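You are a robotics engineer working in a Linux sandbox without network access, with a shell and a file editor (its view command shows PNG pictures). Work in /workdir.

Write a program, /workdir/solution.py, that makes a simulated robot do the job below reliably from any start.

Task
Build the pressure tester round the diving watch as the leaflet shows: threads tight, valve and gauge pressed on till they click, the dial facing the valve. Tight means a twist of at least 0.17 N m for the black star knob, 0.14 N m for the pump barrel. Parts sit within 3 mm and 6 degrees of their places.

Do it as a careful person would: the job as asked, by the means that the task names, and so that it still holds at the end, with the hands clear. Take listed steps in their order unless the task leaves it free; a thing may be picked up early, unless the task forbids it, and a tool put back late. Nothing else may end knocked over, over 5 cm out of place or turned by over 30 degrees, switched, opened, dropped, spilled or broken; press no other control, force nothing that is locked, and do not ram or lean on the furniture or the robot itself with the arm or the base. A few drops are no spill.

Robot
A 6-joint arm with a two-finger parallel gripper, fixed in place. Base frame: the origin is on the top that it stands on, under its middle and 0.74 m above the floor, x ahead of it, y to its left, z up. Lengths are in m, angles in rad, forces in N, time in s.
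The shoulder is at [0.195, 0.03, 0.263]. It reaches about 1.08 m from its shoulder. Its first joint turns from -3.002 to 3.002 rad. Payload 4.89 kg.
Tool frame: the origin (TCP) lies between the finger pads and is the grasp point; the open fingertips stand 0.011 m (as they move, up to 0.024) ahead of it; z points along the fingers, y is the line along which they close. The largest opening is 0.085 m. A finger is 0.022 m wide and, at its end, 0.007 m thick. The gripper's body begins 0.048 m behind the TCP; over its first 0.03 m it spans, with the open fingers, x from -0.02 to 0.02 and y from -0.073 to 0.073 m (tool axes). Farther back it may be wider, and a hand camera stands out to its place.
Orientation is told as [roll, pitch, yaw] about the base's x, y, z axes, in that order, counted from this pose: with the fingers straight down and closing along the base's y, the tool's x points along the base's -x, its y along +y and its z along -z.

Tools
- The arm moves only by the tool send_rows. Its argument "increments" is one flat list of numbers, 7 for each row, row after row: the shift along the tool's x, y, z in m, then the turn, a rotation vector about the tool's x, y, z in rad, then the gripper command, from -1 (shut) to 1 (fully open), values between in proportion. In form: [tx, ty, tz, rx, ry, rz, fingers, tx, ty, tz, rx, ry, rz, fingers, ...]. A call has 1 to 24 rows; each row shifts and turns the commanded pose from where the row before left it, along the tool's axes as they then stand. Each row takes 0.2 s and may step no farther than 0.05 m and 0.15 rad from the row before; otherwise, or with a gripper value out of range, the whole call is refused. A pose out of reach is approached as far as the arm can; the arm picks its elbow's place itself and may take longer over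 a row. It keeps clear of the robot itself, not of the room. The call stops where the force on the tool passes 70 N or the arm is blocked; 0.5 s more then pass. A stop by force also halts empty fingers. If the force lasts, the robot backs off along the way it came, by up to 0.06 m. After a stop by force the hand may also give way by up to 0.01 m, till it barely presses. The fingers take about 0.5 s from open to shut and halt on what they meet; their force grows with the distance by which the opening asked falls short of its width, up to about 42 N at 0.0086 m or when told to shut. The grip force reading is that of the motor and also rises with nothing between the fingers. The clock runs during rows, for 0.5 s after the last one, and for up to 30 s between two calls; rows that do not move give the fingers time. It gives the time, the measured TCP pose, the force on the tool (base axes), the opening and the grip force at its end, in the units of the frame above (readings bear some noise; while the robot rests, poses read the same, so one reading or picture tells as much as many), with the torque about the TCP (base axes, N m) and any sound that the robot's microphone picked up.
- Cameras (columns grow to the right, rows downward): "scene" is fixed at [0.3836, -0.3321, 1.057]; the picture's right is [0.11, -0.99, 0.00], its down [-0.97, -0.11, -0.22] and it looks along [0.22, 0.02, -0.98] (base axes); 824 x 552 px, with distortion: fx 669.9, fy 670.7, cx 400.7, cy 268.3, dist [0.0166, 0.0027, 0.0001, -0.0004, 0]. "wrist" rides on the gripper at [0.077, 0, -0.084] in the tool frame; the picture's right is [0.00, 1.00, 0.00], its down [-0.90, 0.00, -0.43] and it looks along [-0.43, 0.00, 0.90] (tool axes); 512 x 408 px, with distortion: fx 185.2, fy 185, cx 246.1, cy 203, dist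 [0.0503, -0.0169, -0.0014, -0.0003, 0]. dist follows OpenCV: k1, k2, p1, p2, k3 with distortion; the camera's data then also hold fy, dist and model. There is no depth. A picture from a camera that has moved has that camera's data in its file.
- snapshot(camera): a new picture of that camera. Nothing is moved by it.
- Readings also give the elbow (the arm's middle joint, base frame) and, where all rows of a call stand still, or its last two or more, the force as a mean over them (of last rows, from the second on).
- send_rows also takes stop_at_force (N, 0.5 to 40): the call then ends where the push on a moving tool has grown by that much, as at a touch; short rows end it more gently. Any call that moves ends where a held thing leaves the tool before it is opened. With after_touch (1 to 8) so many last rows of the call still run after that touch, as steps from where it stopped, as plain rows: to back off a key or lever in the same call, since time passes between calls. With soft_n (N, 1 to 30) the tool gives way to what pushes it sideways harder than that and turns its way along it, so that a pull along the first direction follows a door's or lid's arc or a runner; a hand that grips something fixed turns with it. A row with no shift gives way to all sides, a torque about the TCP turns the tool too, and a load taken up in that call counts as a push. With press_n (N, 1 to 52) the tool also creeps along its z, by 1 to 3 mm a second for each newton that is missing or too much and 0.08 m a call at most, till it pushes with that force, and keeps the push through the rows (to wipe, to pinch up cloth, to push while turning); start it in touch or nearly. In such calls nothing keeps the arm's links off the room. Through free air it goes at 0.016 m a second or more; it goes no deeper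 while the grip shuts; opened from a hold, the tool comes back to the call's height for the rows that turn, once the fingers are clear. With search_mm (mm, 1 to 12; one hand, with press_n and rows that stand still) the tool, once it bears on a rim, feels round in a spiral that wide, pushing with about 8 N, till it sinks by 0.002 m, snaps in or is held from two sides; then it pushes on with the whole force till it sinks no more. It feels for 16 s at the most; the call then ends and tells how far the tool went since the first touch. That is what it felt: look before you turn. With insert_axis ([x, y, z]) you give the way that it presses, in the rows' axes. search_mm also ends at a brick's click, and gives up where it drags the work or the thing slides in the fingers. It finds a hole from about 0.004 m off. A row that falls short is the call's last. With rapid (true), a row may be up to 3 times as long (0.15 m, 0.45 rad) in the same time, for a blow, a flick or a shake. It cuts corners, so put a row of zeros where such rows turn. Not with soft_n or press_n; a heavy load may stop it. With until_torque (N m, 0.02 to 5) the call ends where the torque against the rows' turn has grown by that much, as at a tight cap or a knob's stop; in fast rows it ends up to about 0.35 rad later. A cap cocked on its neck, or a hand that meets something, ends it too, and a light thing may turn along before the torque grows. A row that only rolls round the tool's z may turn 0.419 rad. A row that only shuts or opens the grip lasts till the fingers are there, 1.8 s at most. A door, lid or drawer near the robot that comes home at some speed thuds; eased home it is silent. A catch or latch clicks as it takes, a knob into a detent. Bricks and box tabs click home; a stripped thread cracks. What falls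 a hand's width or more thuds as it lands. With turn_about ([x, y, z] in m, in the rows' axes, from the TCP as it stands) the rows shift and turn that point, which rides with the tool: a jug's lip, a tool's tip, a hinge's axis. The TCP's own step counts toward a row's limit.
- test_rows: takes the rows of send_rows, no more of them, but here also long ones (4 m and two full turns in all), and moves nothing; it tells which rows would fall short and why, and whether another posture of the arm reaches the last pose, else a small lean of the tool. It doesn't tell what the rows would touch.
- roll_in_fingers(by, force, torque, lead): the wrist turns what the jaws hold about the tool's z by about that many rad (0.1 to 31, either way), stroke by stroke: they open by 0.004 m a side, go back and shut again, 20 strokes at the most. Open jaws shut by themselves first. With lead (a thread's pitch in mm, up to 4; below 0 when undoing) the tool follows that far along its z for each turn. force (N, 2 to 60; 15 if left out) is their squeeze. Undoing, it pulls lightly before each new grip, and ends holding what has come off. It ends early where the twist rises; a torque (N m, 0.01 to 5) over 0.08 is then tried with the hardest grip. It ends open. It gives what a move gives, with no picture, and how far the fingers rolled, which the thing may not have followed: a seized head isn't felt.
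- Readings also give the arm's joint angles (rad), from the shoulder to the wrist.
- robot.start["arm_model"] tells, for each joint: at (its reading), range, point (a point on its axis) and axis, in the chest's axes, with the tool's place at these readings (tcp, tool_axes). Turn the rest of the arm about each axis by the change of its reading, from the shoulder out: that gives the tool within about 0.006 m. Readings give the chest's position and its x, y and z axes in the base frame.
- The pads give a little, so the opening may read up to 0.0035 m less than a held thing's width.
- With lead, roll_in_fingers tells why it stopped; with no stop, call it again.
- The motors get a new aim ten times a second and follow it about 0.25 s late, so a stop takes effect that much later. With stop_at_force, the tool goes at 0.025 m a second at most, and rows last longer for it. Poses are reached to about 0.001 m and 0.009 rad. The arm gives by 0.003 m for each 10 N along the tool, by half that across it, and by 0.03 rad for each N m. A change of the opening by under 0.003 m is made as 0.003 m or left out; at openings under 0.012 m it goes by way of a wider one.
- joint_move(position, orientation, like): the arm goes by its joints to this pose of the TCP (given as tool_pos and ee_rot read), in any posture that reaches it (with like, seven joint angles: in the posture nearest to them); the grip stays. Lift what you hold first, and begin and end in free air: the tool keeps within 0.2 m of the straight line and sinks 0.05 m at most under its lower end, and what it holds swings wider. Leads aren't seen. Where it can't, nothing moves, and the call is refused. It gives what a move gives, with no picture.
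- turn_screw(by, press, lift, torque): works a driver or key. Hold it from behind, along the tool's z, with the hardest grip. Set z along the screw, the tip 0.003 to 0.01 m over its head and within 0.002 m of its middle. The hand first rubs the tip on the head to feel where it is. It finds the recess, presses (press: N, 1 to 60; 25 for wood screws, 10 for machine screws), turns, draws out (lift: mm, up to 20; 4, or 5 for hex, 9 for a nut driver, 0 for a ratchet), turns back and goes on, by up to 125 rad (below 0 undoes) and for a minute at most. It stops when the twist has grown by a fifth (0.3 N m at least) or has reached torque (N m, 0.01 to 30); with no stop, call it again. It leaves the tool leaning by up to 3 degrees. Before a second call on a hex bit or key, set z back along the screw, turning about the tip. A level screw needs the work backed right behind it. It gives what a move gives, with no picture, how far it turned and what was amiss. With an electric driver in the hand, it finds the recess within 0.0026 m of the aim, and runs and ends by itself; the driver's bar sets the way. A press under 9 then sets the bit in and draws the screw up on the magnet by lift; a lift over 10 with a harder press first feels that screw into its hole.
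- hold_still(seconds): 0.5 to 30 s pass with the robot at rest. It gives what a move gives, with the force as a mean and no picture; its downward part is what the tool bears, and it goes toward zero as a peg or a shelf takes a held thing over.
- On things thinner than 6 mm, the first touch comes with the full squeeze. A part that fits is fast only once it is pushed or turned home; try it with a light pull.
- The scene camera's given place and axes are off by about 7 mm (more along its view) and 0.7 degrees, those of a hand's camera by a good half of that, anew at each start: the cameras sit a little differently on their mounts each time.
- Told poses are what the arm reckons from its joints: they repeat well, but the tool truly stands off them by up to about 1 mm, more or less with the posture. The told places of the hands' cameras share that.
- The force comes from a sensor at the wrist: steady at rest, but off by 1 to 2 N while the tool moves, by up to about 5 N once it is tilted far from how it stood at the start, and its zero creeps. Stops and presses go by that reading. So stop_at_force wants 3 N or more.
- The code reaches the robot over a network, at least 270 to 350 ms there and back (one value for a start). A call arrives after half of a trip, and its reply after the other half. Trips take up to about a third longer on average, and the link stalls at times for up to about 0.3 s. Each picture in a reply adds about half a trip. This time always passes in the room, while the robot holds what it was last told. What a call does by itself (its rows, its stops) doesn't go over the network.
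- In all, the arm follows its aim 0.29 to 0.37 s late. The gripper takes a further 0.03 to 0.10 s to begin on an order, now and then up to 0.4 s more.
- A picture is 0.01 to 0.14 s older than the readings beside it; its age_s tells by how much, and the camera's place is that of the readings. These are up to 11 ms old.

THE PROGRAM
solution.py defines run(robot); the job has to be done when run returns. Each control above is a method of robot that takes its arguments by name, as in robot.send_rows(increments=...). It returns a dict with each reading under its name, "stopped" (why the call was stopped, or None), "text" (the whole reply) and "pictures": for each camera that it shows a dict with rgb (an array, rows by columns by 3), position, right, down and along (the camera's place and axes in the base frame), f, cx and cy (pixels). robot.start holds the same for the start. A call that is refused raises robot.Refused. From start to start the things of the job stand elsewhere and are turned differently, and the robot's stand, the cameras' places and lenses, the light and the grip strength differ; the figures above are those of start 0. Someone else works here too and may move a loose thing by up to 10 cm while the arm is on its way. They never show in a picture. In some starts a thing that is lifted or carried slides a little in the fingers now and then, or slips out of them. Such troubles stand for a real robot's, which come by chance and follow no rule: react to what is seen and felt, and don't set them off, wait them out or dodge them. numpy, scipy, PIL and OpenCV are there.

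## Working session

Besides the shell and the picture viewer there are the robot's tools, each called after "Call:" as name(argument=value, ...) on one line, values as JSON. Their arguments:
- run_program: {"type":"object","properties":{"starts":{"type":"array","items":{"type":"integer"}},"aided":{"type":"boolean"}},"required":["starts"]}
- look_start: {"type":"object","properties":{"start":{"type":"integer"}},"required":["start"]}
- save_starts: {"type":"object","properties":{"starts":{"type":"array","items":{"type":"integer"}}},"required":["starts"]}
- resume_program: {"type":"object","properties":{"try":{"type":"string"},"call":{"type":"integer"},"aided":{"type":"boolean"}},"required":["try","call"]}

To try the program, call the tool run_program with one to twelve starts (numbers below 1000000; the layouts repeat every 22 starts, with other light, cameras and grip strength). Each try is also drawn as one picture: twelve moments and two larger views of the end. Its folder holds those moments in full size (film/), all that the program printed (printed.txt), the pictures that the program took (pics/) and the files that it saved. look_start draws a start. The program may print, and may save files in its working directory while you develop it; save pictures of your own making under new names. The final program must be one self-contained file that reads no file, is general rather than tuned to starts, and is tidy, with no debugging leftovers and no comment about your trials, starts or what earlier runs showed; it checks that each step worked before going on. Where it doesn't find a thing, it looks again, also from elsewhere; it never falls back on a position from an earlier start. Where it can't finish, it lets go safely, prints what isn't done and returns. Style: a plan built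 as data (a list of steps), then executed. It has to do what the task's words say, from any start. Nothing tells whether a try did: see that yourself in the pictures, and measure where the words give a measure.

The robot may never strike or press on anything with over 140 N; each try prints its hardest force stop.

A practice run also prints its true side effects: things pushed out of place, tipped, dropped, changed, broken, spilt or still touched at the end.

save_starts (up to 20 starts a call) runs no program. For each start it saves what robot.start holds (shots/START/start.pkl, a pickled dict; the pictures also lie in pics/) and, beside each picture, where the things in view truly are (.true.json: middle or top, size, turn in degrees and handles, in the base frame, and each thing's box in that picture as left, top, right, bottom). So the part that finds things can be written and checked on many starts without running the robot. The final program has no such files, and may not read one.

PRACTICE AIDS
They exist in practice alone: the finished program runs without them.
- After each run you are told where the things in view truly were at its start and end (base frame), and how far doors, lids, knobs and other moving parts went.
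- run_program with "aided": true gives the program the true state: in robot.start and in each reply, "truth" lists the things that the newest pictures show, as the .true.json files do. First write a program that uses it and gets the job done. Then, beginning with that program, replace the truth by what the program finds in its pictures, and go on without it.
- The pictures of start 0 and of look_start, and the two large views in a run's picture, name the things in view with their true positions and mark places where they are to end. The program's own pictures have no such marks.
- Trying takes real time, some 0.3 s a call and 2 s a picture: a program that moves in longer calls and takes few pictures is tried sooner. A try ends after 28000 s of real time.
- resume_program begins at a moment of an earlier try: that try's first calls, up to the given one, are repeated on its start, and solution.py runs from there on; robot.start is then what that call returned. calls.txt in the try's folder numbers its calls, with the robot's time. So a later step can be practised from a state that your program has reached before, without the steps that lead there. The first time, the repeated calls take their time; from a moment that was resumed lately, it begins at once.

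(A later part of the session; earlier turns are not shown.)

Call:
run_program(starts=[25,40,28,29,31,33,35,58,39,22], aided=true)

```text
start 25: the program ran to its end; ended at 3803 s after 1735 calls; force stops 0; side effects: none; picture: runs/021_start25/film.png
truly, at the start (base frame, m): tester base middle [0.244, -0.589, 0.067], turned -89.0 degrees; black seal ring middle [0.21, -0.301, 0.019], turned -90.0 degrees; watch stand middle [0.437, -0.334, 0.028], turned 30.0 degrees; diving watch middle [0.308, -0.229, 0.007], turned -50.0 degrees; clear cylinder middle [0.439, -0.439, 0.046], turned 2.0 degrees; orange lip seal middle [0.246, -0.383, 0.014], turned 75.0 degrees; chamber lid middle [0.116, -0.729, 0.017], turned 89.0 degrees; pump plunger middle [0.373, -0.697, 0.045], turned 84.0 degrees; black star knob middle [0.455, -0.642, 0.008], turned 26.0 degrees; black star knob middle [0.421, -0.573, 0.008], turned 145.0 degrees; black star knob middle [0.413, -0.497, 0.008], turned -137.0 degrees; pressure gauge middle [0.385, -0.645, 0.018], turned -149.0 degrees; red bleed valve middle [0.413, -0.918, 0.007], turned -105.0 degrees; pump barrel middle [0.418, -0.874, 0.02], turned 101.0 degrees
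truly, at the end (base frame, m): tester base middle [0.244, -0.589, 0.067], turned -89.0 degrees; black seal ring middle [0.245, -0.558, 0.025], turned -1.0 degrees; watch stand middle [0.245, -0.559, 0.044], turned 68.0 degrees; diving watch middle [0.243, -0.559, 0.067], turned 116.0 degrees; clear cylinder middle [0.27, -0.395, 0.046], turned -3.0 degrees; orange lip seal middle [0.244, -0.357, 0.015], turned 88.0 degrees; chamber lid middle [0.116, -0.729, 0.017], turned 89.0 degrees; pump plunger middle [0.373, -0.697, 0.045], turned 84.0 degrees; black star knob middle [0.455, -0.642, 0.008], turned 26.0 degrees; black star knob middle [0.421, -0.573, 0.008], turned 145.0 degrees; black star knob middle [0.413, -0.497, 0.008], turned -137.0 degrees; pressure gauge middle [0.385, -0.645, 0.018], turned -149.0 degrees; red bleed valve middle [0.413, -0.918, 0.007], turned -105.0 degrees; pump barrel middle [0.418, -0.874, 0.02], turned 101.0 degrees; mainspring barrel middle [0.208, -0.998, 0.029], turned -90.0 degrees; pump board middle [0.305, -0.804, 0.022], turned -90.0 degrees
lay the watch on the stand: dropped for practice
set the cylinder on the black ring: dropped for practice
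set the cylinder on the black ring: the clear cylinder was not found
set the cylinder on the black ring: the clear cylinder was not found
set the cylinder on the black ring: the clear cylinder was not found
set the cylinder on the black ring: the clear cylinder was not found
set the cylinder on the black ring: the clear cylinder was not found
set the cylinder on the black ring: the clear cylinder was not found
set the cylinder on the black ring: the clear cylinder was not found

start 40: the program ran to its end; ended at 2686 s after 1202 calls; force stops 0; side effects: none; picture: runs/021_start40/film.png
truly, at the start (base frame, m): tester base middle [0.204, -0.574, 0.067], turned -27.0 degrees; black seal ring middle [0.21, -0.301, 0.019], turned -90.0 degrees; watch stand middle [0.301, -0.297, 0.028], turned -25.0 degrees; diving watch middle [0.301, -0.205, 0.007], turned 56.0 degrees; clear cylinder middle [0.422, -0.309, 0.048], turned -32.0 degrees; orange lip seal middle [0.22, -0.411, 0.014], turned -179.0 degrees; chamber lid middle [0.148, -0.757, 0.023], turned -74.0 degrees; pump plunger middle [0.299, -0.917, 0.045], turned -23.0 degrees; black star knob middle [0.456, -0.678, 0.008], turned 103.0 degrees; black star knob middle [0.443, -0.618, 0.008], turned 72.0 degrees; black star knob middle [0.365, -0.666, 0.016], turned -20.0 degrees; pressure gauge middle [0.327, -0.836, 0.018], turned 54.0 degrees; red bleed valve middle [0.233, -0.883, 0.015], turned 86.0 degrees; pump barrel middle [0.453, -0.496, 0.013], turned 166.0 degrees
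truly, at the end (base frame, m): tester base middle [0.203, -0.573, 0.067], turned -27.0 degrees; black seal ring middle [0.177, -0.558, 0.024], turned 179.0 degrees; clear cylinder middle [0.177, -0.558, 0.067], turned -149.0 degrees; chamber lid middle [0.183, -0.548, 0.13], turned -28.0 degrees; pump plunger middle [0.299, -0.917, 0.045], turned -23.0 degrees; black star knob middle [0.202, -0.597, 0.129], turned -29.0 degrees; black star knob middle [0.131, -0.56, 0.129], turned -94.0 degrees; black star knob middle [0.198, -0.517, 0.129], turned 23.0 degrees; pressure gauge middle [0.327, -0.836, 0.018], turned 54.0 degrees; red bleed valve middle [0.181, -0.585, 0.128], turned -79.0 degrees; pump barrel middle [0.453, -0.496, 0.013], turned 166.0 degrees; knob board middle [0.37, -0.58, 0.004], turned -90.0 degrees; pump board middle [0.305, -0.804, 0.022], turned -90.0 degrees; seal board middle [0.305, -0.356, 0.01], turned -90.0 degrees; pressure tester leaflet middle [0.581, -0.58, 0.133], turned -90.0 degrees
lower the lid over the rods: the chamber lid does not go home
run knob 1 down its rod: dropped for practice
run knob 1 down its rod: the part slipped out of the fingers
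press the valve on: dropped for practice
press the valve on: the red bleed valve is not at its seat
press the valve on: no grip on the red bleed valve was found
press the valve on: no grip on the red bleed valve was found
press the valve on: no grip on the red bleed valve was found
press the valve on: no grip on the red bleed valve was found
press the valve on: no grip on the red bleed valve was found
press the valve on: no grip on the red bleed valve was found

start 28: the program ran to its end; ended at 766 s after 301 calls; force stops 0; side effects: none; picture: runs/021_start28/film.png
truly, at the start (base frame, m): tester base middle [0.139, -0.562, 0.067], turned -167.0 degrees; black seal ring middle [0.126, -0.294, 0.019], turned -83.0 degrees; watch stand middle [0.317, -0.279, 0.028], turned -67.0 degrees; diving watch middle [0.326, -0.497, 0.009], turned -168.0 degrees; clear cylinder middle [0.341, -0.416, 0.048], turned -97.0 degrees; orange lip seal middle [0.146, -0.424, 0.014], turned 31.0 degrees; chamber lid middle [0.285, -0.771, 0.032], turned -85.0 degrees; pump plunger middle [0.294, -0.877, 0.053], turned 156.0 degrees; black star knob middle [0.429, -0.584, 0.008], turned 87.0 degrees; black star knob middle [0.389, -0.516, 0.016], turned 127.0 degrees; black star knob middle [0.291, -0.61, 0.008], turned -81.0 degrees; pressure gauge middle [0.425, -0.682, 0.013], turned -3.0 degrees; red bleed valve middle [0.472, -0.799, 0.007], turned -33.0 degrees; pump barrel middle [0.156, -0.682, 0.012], turned 90.0 degrees; pressure tester leaflet middle [0.571, -0.551, 0.133], turned -90.0 degrees; knob board middle [0.37, -0.58, 0.004], turned -90.0 degrees
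truly, at the end (base frame, m): 
set the stand into the boss: dropped for practice
set the stand into the boss: the fingers did not shut on the watch stand as they should
set the stand into the boss: the fingers did not shut on the watch stand as they should
set the stand into the boss: the fingers did not shut on the watch stand as they should
set the stand into the boss: the fingers did not shut on the watch stand as they should
set the stand into the boss: the fingers did not shut on the watch stand as they should
set the stand into the boss: the fingers did not shut on the watch stand as they should
set the stand into the boss: the fingers did not shut on the watch stand as they should

start 29: the program ran to its end; ended at 3723 s after 1562 calls; force stops 0; side effects: none; picture: runs/021_start29/film.png
truly, at the start (base frame, m): tester base middle [0.578, -0.243, 0.067], turned -45.0 degrees; black seal ring middle [0.305, -0.082, 0.019], turned -32.0 degrees; watch stand middle [0.615, -0.047, 0.02], turned -147.0 degrees; diving watch middle [0.345, -0.171, 0.012], turned 25.0 degrees; clear cylinder middle [0.49, 0.02, 0.048], turned -32.0 degrees; orange lip seal middle [0.408, 0.091, 0.014], turned 68.0 degrees; chamber lid middle [0.775, -0.281, 0.033], turned -159.0 degrees; pump plunger middle [0.919, -0.27, 0.045], turned 130.0 degrees; black star knob middle [0.664, -0.149, 0.016], turned 9.0 degrees; black star knob middle [0.79, -0.158, 0.008], turned 176.0 degrees; black star knob middle [0.499, -0.32, 0.008], turned -60.0 degrees; pressure gauge middle [0.693, -0.085, 0.01], turned 73.0 degrees; red bleed valve middle [0.634, -0.199, 0.007], turned -126.0 degrees; pump barrel middle [0.563, -0.424, 0.013], turned -180.0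 degrees; seal board middle [0.403, -0.031, 0.01], turned -32.0 degrees; knob board middle [0.659, -0.151, 0.004], turned -47.0 degrees
truly, at the end (base frame, m): tester base middle [0.578, -0.243, 0.067], turned -45.0 degrees; black seal ring middle [0.558, -0.22, 0.025], turned 46.0 degrees; watch stand middle [0.557, -0.215, 0.047], turned -38.0 degrees; diving watch middle [0.551, -0.183, 0.07], turned -110.0 degrees; clear cylinder middle [0.553, -0.196, 0.074], turned 110.0 degrees; orange lip seal middle [0.408, 0.091, 0.014], turned 68.0 degrees; chamber lid middle [0.775, -0.281, 0.033], turned -159.0 degrees; pump plunger middle [0.919, -0.27, 0.045], turned 130.0 degrees; black star knob middle [0.664, -0.149, 0.016], turned 9.0 degrees; black star knob middle [0.79, -0.158, 0.008], turned 176.0 degrees; black star knob middle [0.499, -0.32, 0.008], turned -60.0 degrees; pressure gauge middle [0.693, -0.085, 0.01], turned 73.0 degrees; red bleed valve middle [0.634, -0.199, 0.007], turned -128.0 degrees; pump barrel middle [0.563, -0.424, 0.013], turned -180.0 degrees
lay the black ring round the boss: the black seal ring does not sit right
lay the watch on the stand: dropped for practice
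set the cylinder on the black ring: dropped for practice
set the cylinder on the black ring: the clear cylinder was not found
set the cylinder on the black ring: the clear cylinder was not found
set the cylinder on the black ring: the clear cylinder was not found
set the cylinder on the black ring: the clear cylinder was not found
set the cylinder on the black ring: the clear cylinder was not found
set the cylinder on the black ring: the clear cylinder was not found
set the cylinder on the black ring: the clear cylinder was not found

start 31: the program ran to its end; ended at 3482 s after 1614 calls; force stops 0; side effects: none; picture: runs/021_start31/film.png
truly, at the start (base frame, m): tester base middle [0.782, 0.242, 0.067], turned 0.0 degrees; black seal ring middle [0.501, 0.21, 0.019], turned 0.0 degrees; watch stand middle [0.434, 0.398, 0.02], turned 133.0 degrees; diving watch middle [0.427, 0.251, 0.007], turned -74.0 degrees; clear cylinder middle [0.572, 0.415, 0.048], turned -31.0 degrees; orange lip seal middle [0.654, 0.084, 0.006], turned -180.0 degrees; chamber lid middle [1.065, 0.168, 0.024], turned -85.0 degrees; pump plunger middle [0.923, 0.276, 0.053], turned 21.0 degrees; black star knob middle [0.819, 0.11, 0.008], turned -71.0 degrees; black star knob middle [0.735, 0.436, 0.008], turned 175.0 degrees; black star knob middle [0.688, 0.435, 0.008], turned 97.0 degrees; pressure gauge middle [0.811, 0.046, 0.01], turned 103.0 degrees; red bleed valve middle [0.797, 0.33, 0.011], turned -120.0 degrees; pump barrel middle [1.028, 0.343, 0.021], turned 72.0 degrees
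truly, at the end (base frame, m): tester base middle [0.78, 0.24, 0.067], turned -1.0 degrees; black seal ring middle [0.75, 0.243, 0.024], turned 179.0 degrees; clear cylinder middle [0.749, 0.242, 0.067], turned 28.0 degrees; chamber lid middle [0.751, 0.254, 0.13], turned -1.0 degrees; pump plunger middle [0.923, 0.276, 0.053], turned 21.0 degrees; black star knob middle [0.751, 0.289, 0.129], turned -105.0 degrees; black star knob middle [0.709, 0.22, 0.129], turned -118.0 degrees; black star knob middle [0.789, 0.219, 0.129], turned -126.0 degrees; pressure gauge middle [0.811, 0.046, 0.01], turned 103.0 degrees; red bleed valve middle [0.749, 0.228, 0.142], turned -131.0 degrees; pump barrel middle [1.028, 0.343, 0.021], turned 72.0 degrees; knob board middle [0.78, 0.37, 0.004], turned 0.0 degrees; seal board middle [0.556, 0.305, 0.01], turned 0.0 degrees; pump board middle [1.018, 0.315, 0.022], turned -3.0 degrees; pressure tester leaflet middle [0.789, 0.581, 0.133], turned 1.0 degrees
lower the lid over the rods: dropped for practice
run knob 1 down its rod: dropped for practice
run knob 3 down its rod: dropped for practice
press the valve on: dropped for practice
press the valve on: the red bleed valve is not at its seat
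press the valve on: the red bleed valve is not at its seat
press the valve on: the red bleed valve is not at its seat
press the valve on: the red bleed valve is not at its seat
press the valve on: the red bleed valve does not go in
press the valve on: the red bleed valve is not at its seat
press the valve on: the red bleed valve is not at its seat

start 33: the program ran to its end; ended at 3536 s after 1608 calls; force stops 0; side effects: none; picture: runs/021_start33/film.png
truly, at the start (base frame, m): tester base middle [0.237, -0.48, 0.067], turned -90.0 degrees; black seal ring middle [0.232, -0.159, 0.019], turned -94.0 degrees; watch stand middle [0.233, -0.265, 0.028], turned 130.0 degrees; diving watch middle [0.36, -0.291, 0.015], turned 142.0 degrees; clear cylinder middle [0.394, -0.136, 0.048], turned 97.0 degrees; orange lip seal middle [0.048, -0.395, 0.006], turned 92.0 degrees; chamber lid middle [0.424, -0.775, 0.022], turned 65.0 degrees; pump plunger middle [0.387, -0.575, 0.045], turned 89.0 degrees; black star knob middle [0.123, -0.5, 0.008], turned -80.0 degrees; black star knob middle [0.394, -0.494, 0.016], turned 144.0 degrees; black star knob middle [0.44, -0.424, 0.008], turned 75.0 degrees; pressure gauge middle [0.215, -0.736, 0.018], turned 163.0 degrees; red bleed valve middle [0.338, -0.805, 0.015], turned 43.0 degrees; pump barrel middle [0.087, -0.649, 0.017], turned -128.0 degrees; pressure tester leaflet middle [0.581, -0.48, 0.133], turned -90.0 degrees; knob board middle [0.365, -0.442, 0.004], turned -86.0 degrees
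truly, at the end (base frame, m): tester base middle [0.234, -0.477, 0.067], turned -91.0 degrees; black seal ring middle [0.237, -0.447, 0.024], turned -3.0 degrees; watch stand middle [0.237, -0.447, 0.044], turned -169.0 degrees; diving watch middle [0.235, -0.447, 0.067], turned 90.0 degrees; clear cylinder middle [0.237, -0.447, 0.067], turned 127.0 degrees; orange lip seal middle [0.237, -0.447, 0.107], turned -92.0 degrees; chamber lid middle [0.249, -0.448, 0.13], turned -91.0 degrees; pump plunger middle [0.385, -0.575, 0.045], turned 89.0 degrees; black star knob middle [0.283, -0.448, 0.129], turned -158.0 degrees; black star knob middle [0.215, -0.407, 0.129], turned 36.0 degrees; black star knob middle [0.213, -0.487, 0.129], turned -175.0 degrees; pressure gauge middle [0.237, -0.448, 0.171], turned -91.0 degrees; red bleed valve middle [0.211, -0.447, 0.136], turned -80.0 degrees; pump barrel middle [0.087, -0.649, 0.017], turned -128.0 degrees; pump board middle [0.256, -0.715, 0.022], turned -88.0 degrees; mainspring barrel middle [0.208, -0.898, 0.029], turned -90.0 degrees
run knob 3 down its rod: dropped for practice
press the valve on: dropped for practice
press the valve on: the red bleed valve does not go in
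press the valve on: the red bleed valve is not at its seat
press the valve on: the red bleed valve is not at its seat
press the valve on: the red bleed valve is not at its seat
press the gauge on, its dial facing the valve: dropped for practice
screw the pump barrel onto its stud: no clear way for the arm
screw the pump barrel onto its stud: no clear way for the arm
screw the pump barrel onto its stud: no clear way for the arm
screw the pump barrel onto its stud: no clear way for the arm
screw the pump barrel onto its stud: no clear way for the arm
screw the pump barrel onto its stud: no clear way for the arm
screw the pump barrel onto its stud: no clear way for the arm
screw the pump barrel onto its stud: no clear way for the arm

start 35: the program ran to its end; ended at 3712 s after 1675 calls; force stops 0; side effects: none; picture: runs/021_start35/film.png
truly, at the start (base frame, m): tester base middle [0.237, -0.58, 0.067], turned -90.0 degrees; black seal ring middle [0.089, -0.248, 0.019], turned -95.0 degrees; watch stand middle [0.119, -0.596, 0.02], turned 44.0 degrees; diving watch middle [0.157, -0.33, 0.017], turned -64.0 degrees; clear cylinder middle [0.42, -0.442, 0.044], turned 98.0 degrees; orange lip seal middle [0.437, -0.319, 0.006], turned 124.0 degrees; chamber lid middle [0.197, -0.889, 0.025], turned -127.0 degrees; pump plunger middle [0.306, -0.891, 0.015], turned 134.0 degrees; black star knob middle [0.116, -0.505, 0.008], turned -49.0 degrees; black star knob middle [0.345, -0.678, 0.008], turned -155.0 degrees; black star knob middle [0.324, -0.631, 0.008], turned 10.0 degrees; pressure gauge middle [0.074, -0.752, 0.01], turned 37.0 degrees; red bleed valve middle [0.297, -0.802, 0.015], turned 65.0 degrees; pump barrel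 middle [0.469, -0.885, 0.013], turned -36.0 degrees; knob board middle [0.388, -0.542, 0.004], turned -87.0 degrees; pressure tester leaflet middle [0.577, -0.601, 0.133], turned -91.0 degrees
truly, at the end (base frame, m): tester base middle [0.236, -0.579, 0.067], turned -89.0 degrees; black seal ring middle [0.238, -0.549, 0.025], turned 167.0 degrees; watch stand middle [0.238, -0.549, 0.044], turned 59.0 degrees; diving watch middle [0.237, -0.55, 0.067], turned 93.0 degrees; clear cylinder middle [0.279, -0.342, 0.038], turned -14.0 degrees; orange lip seal middle [0.437, -0.319, 0.006], turned 124.0 degrees; chamber lid middle [0.197, -0.889, 0.025], turned -127.0 degrees; pump plunger middle [0.306, -0.891, 0.015], turned 134.0 degrees; black star knob middle [0.116, -0.505, 0.008], turned -49.0 degrees; black star knob middle [0.345, -0.678, 0.008], turned -155.0 degrees; black star knob middle [0.324, -0.631, 0.008], turned 10.0 degrees; pressure gauge middle [0.074, -0.752, 0.01], turned 37.0 degrees; red bleed valve middle [0.297, -0.802, 0.015], turned 65.0 degrees; pump barrel middle [0.469, -0.885, 0.013], turned -36.0 degrees
lay the black ring round the boss: dropped for practice
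lay the black ring round the boss: no grip on the black seal ring was found
set the stand into the boss: dropped for practice
lay the watch on the stand: practice drop failed
lay the watch on the stand: the part slipped out of the fingers
lay the watch on the stand: the part slipped out of the fingers
set the cylinder on the black ring: dropped for practice
set the cylinder on the black ring: the clear cylinder was not found
set the cylinder on the black ring: the clear cylinder was not found
set the cylinder on the black ring: the clear cylinder was not found
set the cylinder on the black ring: the clear cylinder was not found
set the cylinder on the black ring: the clear cylinder was not found
set the cylinder on the black ring: the clear cylinder was not found
set the cylinder on the black ring: the clear cylinder was not found

start 58: the program ran to its end; ended at 867 s after 346 calls; force stops 0; side effects: none; picture: runs/021_start58/film.png
truly, at the start (base frame, m): tester base middle [0.237, -0.48, 0.067], turned -90.0 degrees; black seal ring middle [0.222, -0.21, 0.019], turned -90.0 degrees; watch stand middle [0.119, -0.497, 0.02], turned -34.0 degrees; diving watch middle [0.338, -0.184, 0.015], turned -36.0 degrees; clear cylinder middle [0.413, -0.363, 0.048], turned -43.0 degrees; orange lip seal middle [0.083, -0.374, 0.006], turned -99.0 degrees; chamber lid middle [0.245, -0.704, 0.034], turned 59.0 degrees; pump plunger middle [0.368, -0.77, 0.053], turned 118.0 degrees; black star knob middle [0.449, -0.51, 0.008], turned 102.0 degrees; black star knob middle [0.455, -0.441, 0.008], turned 86.0 degrees; black star knob middle [0.079, -0.645, 0.008], turned 17.0 degrees; pressure gauge middle [0.485, -0.786, 0.01], turned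 -103.0 degrees; red bleed valve middle [0.425, -0.723, 0.015], turned -173.0 degrees; pump barrel middle [0.35, -0.47, 0.016], turned -171.0 degrees; pump board middle [0.305, -0.704, 0.022], turned -90.0 degrees; mainspring barrel middle [0.208, -0.898, 0.029], turned -90.0 degrees
truly, at the end (base frame, m): tester base middle [0.237, -0.48, 0.067], turned -90.0 degrees; black seal ring middle [0.239, -0.449, 0.025], turned 10.0 degrees; watch stand middle [0.056, -0.544, 0.02], turned -75.0 degrees; diving watch middle [0.339, -0.185, 0.015], turned -36.0 degrees; clear cylinder middle [0.414, -0.363, 0.048], turned -43.0 degrees; orange lip seal middle [0.083, -0.374, 0.006], turned -99.0 degrees; chamber lid middle [0.245, -0.704, 0.034], turned 59.0 degrees; pump plunger middle [0.368, -0.77, 0.053], turned 118.0 degrees; black star knob middle [0.449, -0.51, 0.008], turned 102.0 degrees; black star knob middle [0.455, -0.441, 0.008], turned 86.0 degrees; black star knob middle [0.079, -0.645, 0.008], turned 17.0 degrees; pressure gauge middle [0.485, -0.786, 0.01], turned -103.0 degrees; red bleed valve middle [0.425, -0.723, 0.015], turned -173.0 degrees; pump barrel middle [0.349, -0.47, 0.016], turned -171.0 degrees; pump board middle [0.305, -0.704, 0.022], turned -90.0 degrees; knob board middle [0.39, -0.48, 0.004], turned -94.0 degrees
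lay the black ring round the boss: dropped for practice
lay the black ring round the boss: the fingers did not shut on the black seal ring as they should
set the stand into the boss: the fingers did not shut on the watch stand as they should
set the stand into the boss: the fingers did not shut on the watch stand as they should
set the stand into the boss: the fingers did not shut on the watch stand as they should
set the stand into the boss: the fingers did not shut on the watch stand as they should
set the stand into the boss: the fingers did not shut on the watch stand as they should
set the stand into the boss: the fingers did not shut on the watch stand as they should
set the stand into the boss: the fingers did not shut on the watch stand as they should
set the stand into the boss: the fingers did not shut on the watch stand as they should

start 39: the program ran to its end; ended at 3061 s after 1438 calls; force stops 1, the hardest at 70 N; side effects: none; picture: runs/021_start39/film.png
truly, at the start (base frame, m): tester base middle [0.507, -0.172, 0.067], turned -45.0 degrees; black seal ring middle [0.226, -0.026, 0.019], turned -55.0 degrees; watch stand middle [0.449, -0.307, 0.02], turned -84.0 degrees; diving watch middle [0.404, 0.067, 0.015], turned 169.0 degrees; clear cylinder middle [0.432, -0.019, 0.048], turned -75.0 degrees; orange lip seal middle [0.322, -0.272, 0.006], turned 81.0 degrees; chamber lid middle [0.632, -0.434, 0.022], turned 158.0 degrees; pump plunger middle [0.657, -0.047, 0.045], turned 12.0 degrees; black star knob middle [0.548, 0.039, 0.008], turned -137.0 degrees; black star knob middle [0.62, -0.011, 0.008], turned -131.0 degrees; black star knob middle [0.872, -0.187, 0.008], turned -174.0 degrees; pressure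 gauge middle [0.754, -0.397, 0.015], turned -170.0 degrees; red bleed valve middle [0.722, -0.089, 0.007], turned -164.0 degrees; pump barrel middle [0.639, -0.127, 0.019], turned -62.0 degrees; knob board middle [0.601, -0.078, 0.004], turned -45.0 degrees; seal board middle [0.335, -0.016, 0.01], turned -55.0 degrees
truly, at the end (base frame, m): tester base middle [0.504, -0.169, 0.067], turned -48.0 degrees; black seal ring middle [0.486, -0.146, 0.024], turned 80.0 degrees; diving watch middle [0.484, -0.147, 0.067], turned 132.0 degrees; clear cylinder middle [0.486, -0.146, 0.067], turned 71.0 degrees; chamber lid middle [0.495, -0.138, 0.13], turned -48.0 degrees; pump plunger middle [0.552, -0.219, 0.092], turned 39.0 degrees; black star knob middle [0.442, -0.132, 0.129], turned -165.0 degrees; black star knob middle [0.52, -0.115, 0.129], turned -126.0 degrees; black star knob middle [0.496, -0.191, 0.129], turned 110.0 degrees; pressure gauge middle [0.486, -0.146, 0.171], turned -48.0 degrees; red bleed valve middle [0.467, -0.163, 0.136], turned 55.0 degrees; pump barrel middle [0.552, -0.218, 0.071], turned -5.0 degrees; knob board middle [0.601, -0.078, 0.004], turned -45.0 degrees; pump board middle [0.713, -0.282, 0.022], turned -45.0 degrees; seal board middle [0.336, -0.015, 0.01], turned -55.0 degrees; pressure tester leaflet middle [0.753, 0.081, 0.133], turned -46.0 degrees
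run knob 2 down its rod: the part slipped out of the fingers
press the valve on: the red bleed valve is not at its seat
press the valve on: the red bleed valve does not go in
press the valve on: the red bleed valve does not go in
press the valve on: the red bleed valve does not go in
press the gauge on, its dial facing the valve: dropped for practice
screw the pump barrel onto its stud: dropped for practice

start 22: the program ran to its end; ended at 2941 s after 1283 calls; force stops 0; side effects: none; picture: runs/021_start22/film.png
truly, at the start (base frame, m): tester base middle [0.546, -0.339, 0.067], turned 45.0 degrees; black seal ring middle [0.303, -0.106, 0.019], turned -40.0 degrees; watch stand middle [0.613, 0.009, 0.02], turned 136.0 degrees; diving watch middle [0.48, 0.058, 0.013], turned 119.0 degrees; clear cylinder middle [0.314, -0.003, 0.045], turned -163.0 degrees; orange lip seal middle [0.427, -0.162, 0.014], turned 136.0 degrees; chamber lid middle [0.702, -0.534, 0.021], turned 82.0 degrees; pump plunger middle [0.757, -0.131, 0.045], turned -133.0 degrees; black star knob middle [0.728, -0.092, 0.008], turned 130.0 degrees; black star knob middle [0.63, -0.222, 0.008], turned -35.0 degrees; black star knob middle [0.494, -0.247, 0.008], turned -135.0 degrees; pressure gauge middle [0.761, -0.296, 0.018], turned -129.0 degrees; red bleed valve middle [0.833, -0.298, 0.015], turned 51.0 degrees; pump barrel middle [0.795, -0.487, 0.021], turned -31.0 degrees
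truly, at the end (base frame, m): tester base middle [0.546, -0.339, 0.067], turned 45.0 degrees; black seal ring middle [0.523, -0.359, 0.025], turned -105.0 degrees; watch stand middle [0.524, -0.358, 0.044], turned -73.0 degrees; diving watch middle [0.526, -0.36, 0.067], turned -133.0 degrees; clear cylinder middle [0.444, 0.01, 0.038], turned 127.0 degrees; orange lip seal middle [0.427, -0.162, 0.014], turned 136.0 degrees; chamber lid middle [0.702, -0.534, 0.021], turned 82.0 degrees; pump plunger middle [0.757, -0.131, 0.045], turned -133.0 degrees; black star knob middle [0.728, -0.092, 0.008], turned 130.0 degrees; black star knob middle [0.63, -0.222, 0.008], turned -35.0 degrees; black star knob middle [0.494, -0.247, 0.008], turned -135.0 degrees; pressure gauge middle [0.761, -0.296, 0.018], turned -129.0 degrees; red bleed valve middle [0.833, -0.298, 0.015], turned 51.0 degrees; pump barrel middle [0.795, -0.487, 0.021], turned -31.0 degrees; seal board middle [0.405, -0.068, 0.01], turned -40.0 degrees; knob board middle [0.672, -0.148, 0.004], turned -45.0 degrees
lay the black ring round the boss: dropped for practice
set the cylinder on the black ring: dropped for practice
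set the cylinder on the black ring: the clear cylinder has been moved
set the cylinder on the black ring: the clear cylinder was not found
set the cylinder on the black ring: the clear cylinder was not found
set the cylinder on the black ring: the clear cylinder was not found
set the cylinder on the black ring: the clear cylinder was not found
set the cylinder on the black ring: the clear cylinder was not found
set the cylinder on the black ring: the clear cylinder was not found
```

```bash
cd /workdir && ls && wc -l src/*.py && ls runs | tail -15
```

```text
build.py
exp
lg
lib.py
lq
mont.py
pics
runs
shots
solution.py
src
src_v1
src_v2
src_v3
start0
v
   113 src/00_head.py
   206 src/10_solid.py
   140 src/20_robot.py
   202 src/25_arm.py
    97 src/30_parts.py
   248 src/40_view.py
   145 src/45_search.py
   216 src/50_grips.py
   359 src/55_bench.py
   182 src/60_handling.py
   124 src/65_screwing.py
   288 src/70_job.py
  2320 total
020_start19
020_start2
020_start20
020_start21
020_start3
021_start22
021_start25
021_start28
021_start29
021_start31
021_start33
021_start35
021_start39
021_start40
021_start58
```

```bash
cd /workdir && cat src/70_job.py
```

```text
# ---------------------------------------------------------------- the job

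ATTEMPTS = 8


@dataclass
class Step:
    """One step of the leaflet. Its place is the part's seat on its host; the other lengths are heights over that seat."""
    text: str
    action: str
    kind: Kind
    host: Kind
    place: tuple
    entry: float = 0
    stops_at: float = 0
    effort: float = 0
    slack: float = 3

    @property
    def seat(self):
        return shift(np.array(self.place) * MM)


class Job:
    """Carries out steps. Each of them checks its result, and raises Trouble if that is not as it should be."""

    def __init__(self, robot):
        self.arm = Arm(robot)
        self.bench = Bench(robot, self.arm)
        self.hand = Hand(self.arm, self.bench)
        self.placed, self.clicks_before = {}, {}
        self.attempt, self.spin, self.tool_at_seat = 0, None, None

    def carry_out(self, step):
        trouble = None
        for self.attempt in range(ATTEMPTS):
            try:
                if trouble:
                    self.recover(trouble)
                return getattr(self, step.action)(step)
            except Trouble as caught:
                trouble = caught
                print(f"{step.text}: {trouble}")
                if isinstance(trouble, Lost) and self.bench.held:
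                    self.hand.forget().lose()
        raise trouble

    def recover(self, trouble):
        """Gets back to a state from which the step can begin anew."""
        hand, bench = self.hand, self.bench
        hand.back_off()
        if isinstance(trouble, Moved):
            bench.find_base(0.1)
        elif bench.held and self.attempt % 2 == 0:
            hand.put_aside()

    def host_of(self, step):
        return self.bench.base if step.host is base else next(thing for thing in self.bench.built() if thing.kind is step.host)

    def seat_on_base(self, step):
        return step.seat if step.host is base else self.host_of(step).seat @ step.seat

    def part_for(self, step):
        """The part that the step has begun with, or else the nearest one of its kind."""
        key = (step.kind, step.place)
        if key not in self.placed:
            spare = [thing for thing in self.bench.parts if thing.kind is step.kind and thing not in self.placed.values()]
            self.placed[key] = min(spare, key=lambda thing: 9 if thing.pose is None else norm(thing.centre - self.bench.base.centre))
        return self.placed[key]

    # ------------------------------------------------------------ putting a part in

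    def insert(self, step):
        """Fetches the part and lowers it onto its seat till it stops. Says False if it lies there already."""
        arm, hand, thing, host = self.arm, self.hand, self.part_for(step), self.host_of(step)
        if thing is not self.bench.held:
            thing.seat = None
            views = self.bench.locate(thing)
            if self.attempt % 2 and self.sits(step, step.stops_at):
                return False
            goal = self.seat_on_base(step) @ shift(Z * step.stops_at * MM)
            hand.fetch(thing, views, goal @ (SPINS[:1] if step.kind.folds == 1 else SPINS))
            self.spin = turn(Z, heading(inverse(host.pose) @ hand.move.goal)) if step.kind.folds != 1 else np.eye(4)
        self.tool_at_seat = hand.bring(host, step.seat @ self.spin, step.entry * MM)
        arm.line(shift(-Z * 0.003) @ self.tool_at_seat, MM if step.entry < 30 else 0.002, stop_at_force=TOUCH)
        on_the_rim = max(step.stops_at + 2, step.entry - 2.5) * MM
        if step.kind is not ring and self.height > on_the_rim:
            arm.wait(3, press_n=10, search_mm=3, insert_axis=(-arm.pose[2, :3]).tolist())
            arm.line(arm.pose)
            self.lower(TOUCH)
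            if self.height > on_the_rim:
                raise Trouble(f"the {step.kind.name} does not go in")
        return True

    @property
    def height(self):
        """How far the held part is over its seat."""
        return (self.arm.pose - self.tool_at_seat)[2, 3]

    def lower(self, force):
        """Lowers the held part toward its seat till it bears with a force. What gives way is passed."""
        for _ in range(8):
            height = self.height
            goal = shift(-Z * (height + 0.002 + GIVE[2] * force)) @ self.arm.pose
            if not self.arm.line(goal, 0.002 if height > 0.01 else MM, stop_at_force=force) or self.height > height - MM:
                return

    def press_from_above(self, thing, poses, opening, force):
        arm = self.arm
        pose = self.hand.poise(poses @ shift(-Z * fingertip(opening)), opening, thing)
        arm.line(shift(Z * 0.004) @ pose, stop_at_force=TOUCH)
        arm.line(shift(-Z * 0.012) @ pose, MM, stop_at_force=TOUCH)
        arm.wait(6, press_n=force)
        self.hand.back_off()

    def press_on_top(self, thing, force):
        top = spot(thing.pose, Z * thing.kind.solid.bounds()[1][:, 2].max())
        self.press_from_above(thing, shift(top) @ SPINS @ DOWN, 0, force)

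    # ------------------------------------------------------------ checking how it sits

    def inspect(self, step):
        """Renews the pose of a part that has been let go at its seat."""
        bench, thing = self.bench, self.part_for(step)
        kind, seat = LOOKS_IN_PLACE.get(step.kind, step.kind), self.seat_on_base(step)
        more_views = bench.views_of(centre(kind, bench.base.pose @ seat), 0.03, thing)
        for _ in range(2):
            views = list(itertools.islice(more_views, 3))
            bench.calibrate(views, bench.base.pose)
            poses = (bench.base.pose @ seat, thing.pose, shift(Z * 0.003) @ bench.base.pose @ seat)
            quality, pose = best_of(refine(views, kind, pose, bench.solids(thing)) for pose in poses)
            self.quality = quality
            if quality > 0.28:
                thing.pose = pose
                return
        raise Trouble(f"the {step.kind.name} is not at its seat")

    def offset(self, step):
        """How far the part is aside, above and askew of its seat."""
        kind = step.kind
        local = inverse(self.bench.base.pose @ self.seat_on_base(step)) @ self.part_for(step).pose
        away = centre(kind, local) - kind.solid.middle
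        return norm(away[:2]), away[2], norm(to_step(local)[3:]) if kind.folds == 1 else angle_between(local[:3, 2], Z)

    def sits(self, step, higher=0):
        """Whether the part is on its seat, or else over it by so many mm at the most, and then maybe a little askew."""
        aside, above, askew = self.offset(step)
        return aside < 0.003 and -step.slack < above / MM < step.slack + higher and askew < (14 if higher else 6) * DEG

    def accept(self, step):
        """Counts the part as built in, if it sits on its seat."""
        thing = self.part_for(step)
        if not self.sits(step):
            raise Trouble(f"the {step.kind.name} does not sit right")
        self.bench.build_in(thing, self.bench.base.pose @ step.seat if step.kind in (ring, cylinder) else thing.pose)

    # ------------------------------------------------------------ the actions

    def get_bearings(self, _):
        self.bench.get_bearings()

    def check(self, step):
        self.inspect(step)
        self.accept(step)

    def lay_ring(self, step):
        """Lets the ring go just over the boss, and presses it down round that where it hangs."""
        thing = self.part_for(step)
        if self.insert(step):
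            self.hand.let_go()
        self.inspect(step)
        for _ in range(3):
            _, above, askew = self.offset(step)
            if self.sits(step, step.stops_at) and (above > 0.0015 or askew > 5 * DEG):
                poses = self.bench.base.pose @ step.seat @ turn(Z, round_about(6) + 30 * DEG) @ shift(Z * 0.01) @ DOWN
                slopes = np.abs(poses[:, :3, 1] @ thing.pose[:3, 2])
                self.press_from_above(thing, poses[slopes > 0.95 * slopes.max()], 0.053, 14)
                self.inspect(step)
        self.accept(step)

    def set_on(self, step):
        if self.insert(step):
            if step.effort:
                self.lower(step.effort)
            if self.height > (step.stops_at + 4) * MM:
                raise Trouble(f"the {step.kind.name} does not go home")
            self.hand.let_go()
        self.inspect(step)
        if step.stops_at and self.sits(step, step.stops_at) and not self.sits(step):
            self.press_on_top(self.part_for(step), step.effort)
            self.inspect(step)
        self.accept(step)

    def press_on(self, step):
        """Pushes the part on, harder and harder, till it clicks: first as it is held, then with the fingertips."""
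        arm, thing = self.arm, self.part_for(step)
        clicks = self.clicks_before.setdefault(thing, arm.clicks)
        if arm.clicks == clicks and self.insert(step):
            for force in range(12, step.effort + 1, 8):
                if arm.clicks == clicks and self.height > -0.002:
                    arm.push(force)
            self.hand.let_go()
        self.inspect(step)
        for force in (40, 52):
            is_askew = thing.pose[2, 2] < np.cos(3.5 * DEG)
            if self.sits(step, step.entry) and (arm.clicks == clicks or is_askew or not self.sits(step)):
                self.press_on_top(thing, force)
                self.inspect(step)
        if arm.clicks == clicks:
            raise Trouble(f"the {step.kind.name} does not click")
        self.accept(step)

    def screw_on(self, step):
        """Sets the part on its thread and runs it down till it is nearly home."""
        bench, thing = self.bench, self.part_for(step)
        screwing = Screwing(self.hand, thing, step.seat)
        if thing.seat is None and self.insert(step):
            pose = bench.base.pose @ step.seat @ shift(Z * step.stops_at * MM) @ self.spin
            bench.build_in(self.hand.forget(), pose)
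            screwing.start()
        else:
            bench.build_in(thing, bench.base.pose @ step.seat @ shift(Z * max(0, self.offset(step)[1])))
            screwing.come_round()
        screwing.run_down(0.0012)
        screwing.leave()

    def tighten(self, step):
        thing = self.part_for(step)
        if thing.seat is None:
            self.screw_on(step)
        screwing = Screwing(self.hand, thing, step.seat)
        screwing.come_round()
        screwing.tighten(step.effort)
        screwing.leave()

    def stand_clear(self):
        """Puts down what is still held, and lifts the hand away."""
        if self.bench.held:
            self.hand.put_aside()
        self.hand.back_off()
        self.arm.open_wide(self.bench.world())
        self.arm.line(shift(Z * max(0.01, min(0.08, 0.33 - self.arm.pose[2, 3]))) @ self.arm.pose, FAST)


def knob_step(text, action, number, torque=0):
    angle = ROD_ANGLES[number - 1]
    return Step(text.format(number), action, knob, base, (ROD_CIRCLE * np.cos(angle), ROD_CIRCLE * np.sin(angle), 121),
                entry=12, stops_at=5.8, effort=torque)


def barrel_step(text, action, torque=0):
    return Step(text, action, barrel, base, (STUD_X, 0, 25.4), entry=8, stops_at=4.2, effort=torque)


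PLAN = [
    Step("find the tester and its parts", "get_bearings", base, base, (0, 0, 0)),
    Step("lay the black ring round the boss", "lay_ring", ring, base, (0, 0, PLATE_TOP), entry=16, stops_at=14),
    Step("set the stand into the boss", "set_on", stand, base, (0, 0, 24.5), entry=9, effort=8),
    Step("lay the watch on the stand", "set_on", watch, base, (0, 0, 60.3), entry=3),
    Step("set the cylinder on the black ring", "set_on", cylinder, base, (0, 0, 27), entry=6, effort=12),
    Step("set the lip seal into the cylinder", "set_on", lip_seal, base, (0, 0, 101.2), entry=6, slack=4.5),
    Step("lower the lid over the rods", "set_on", lid, base, (0, 0, 113), entry=20, effort=12, slack=4),
    *[knob_step("run knob {} down its rod", "screw_on", number) for number in (1, 2, 3)],
    *[knob_step("turn knob {} till it bears", "tighten", number, SNUG) for number in (3, 2)],
    *[knob_step("tighten knob {}", "tighten", number, 0.23) for number in (1, 3, 2, 1)],
    *[knob_step("check that knob {} is down", "check", number) for number in (1, 2, 3)],
    Step("check that the lid is level", "check", lid, base, (0, 0, 113)),
    Step("press the valve on", "press_on", valve, lid, (0, VALVE_Y, 12), entry=7.5, stops_at=3, effort=12),
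    Step("press the gauge on, its dial facing the valve", "press_on", gauge, lid, (0, 0, 25), entry=9, stops_at=3, effort=44),
    barrel_step("screw the pump barrel onto its stud", "screw_on"),
    barrel_step("tighten the pump barrel", "tighten", 0.2),
    barrel_step("check that the pump barrel is down", "check"),
    Step("slide the plunger into the barrel", "set_on", plunger, barrel, (0, 0, 21.3), entry=70.7, stops_at=7, effort=15),
]


def run(robot):
    job, left = Job(robot), list(PLAN)
    try:
        while left:
            job.carry_out(left[0])
            left.pop(0)
    except Trouble:
        print("Not done:", "; ".join(step.text for step in left))
    try:
        job.stand_clear()
    except Trouble as trouble:
        print("The hand could not be lifted clear:", trouble)
```

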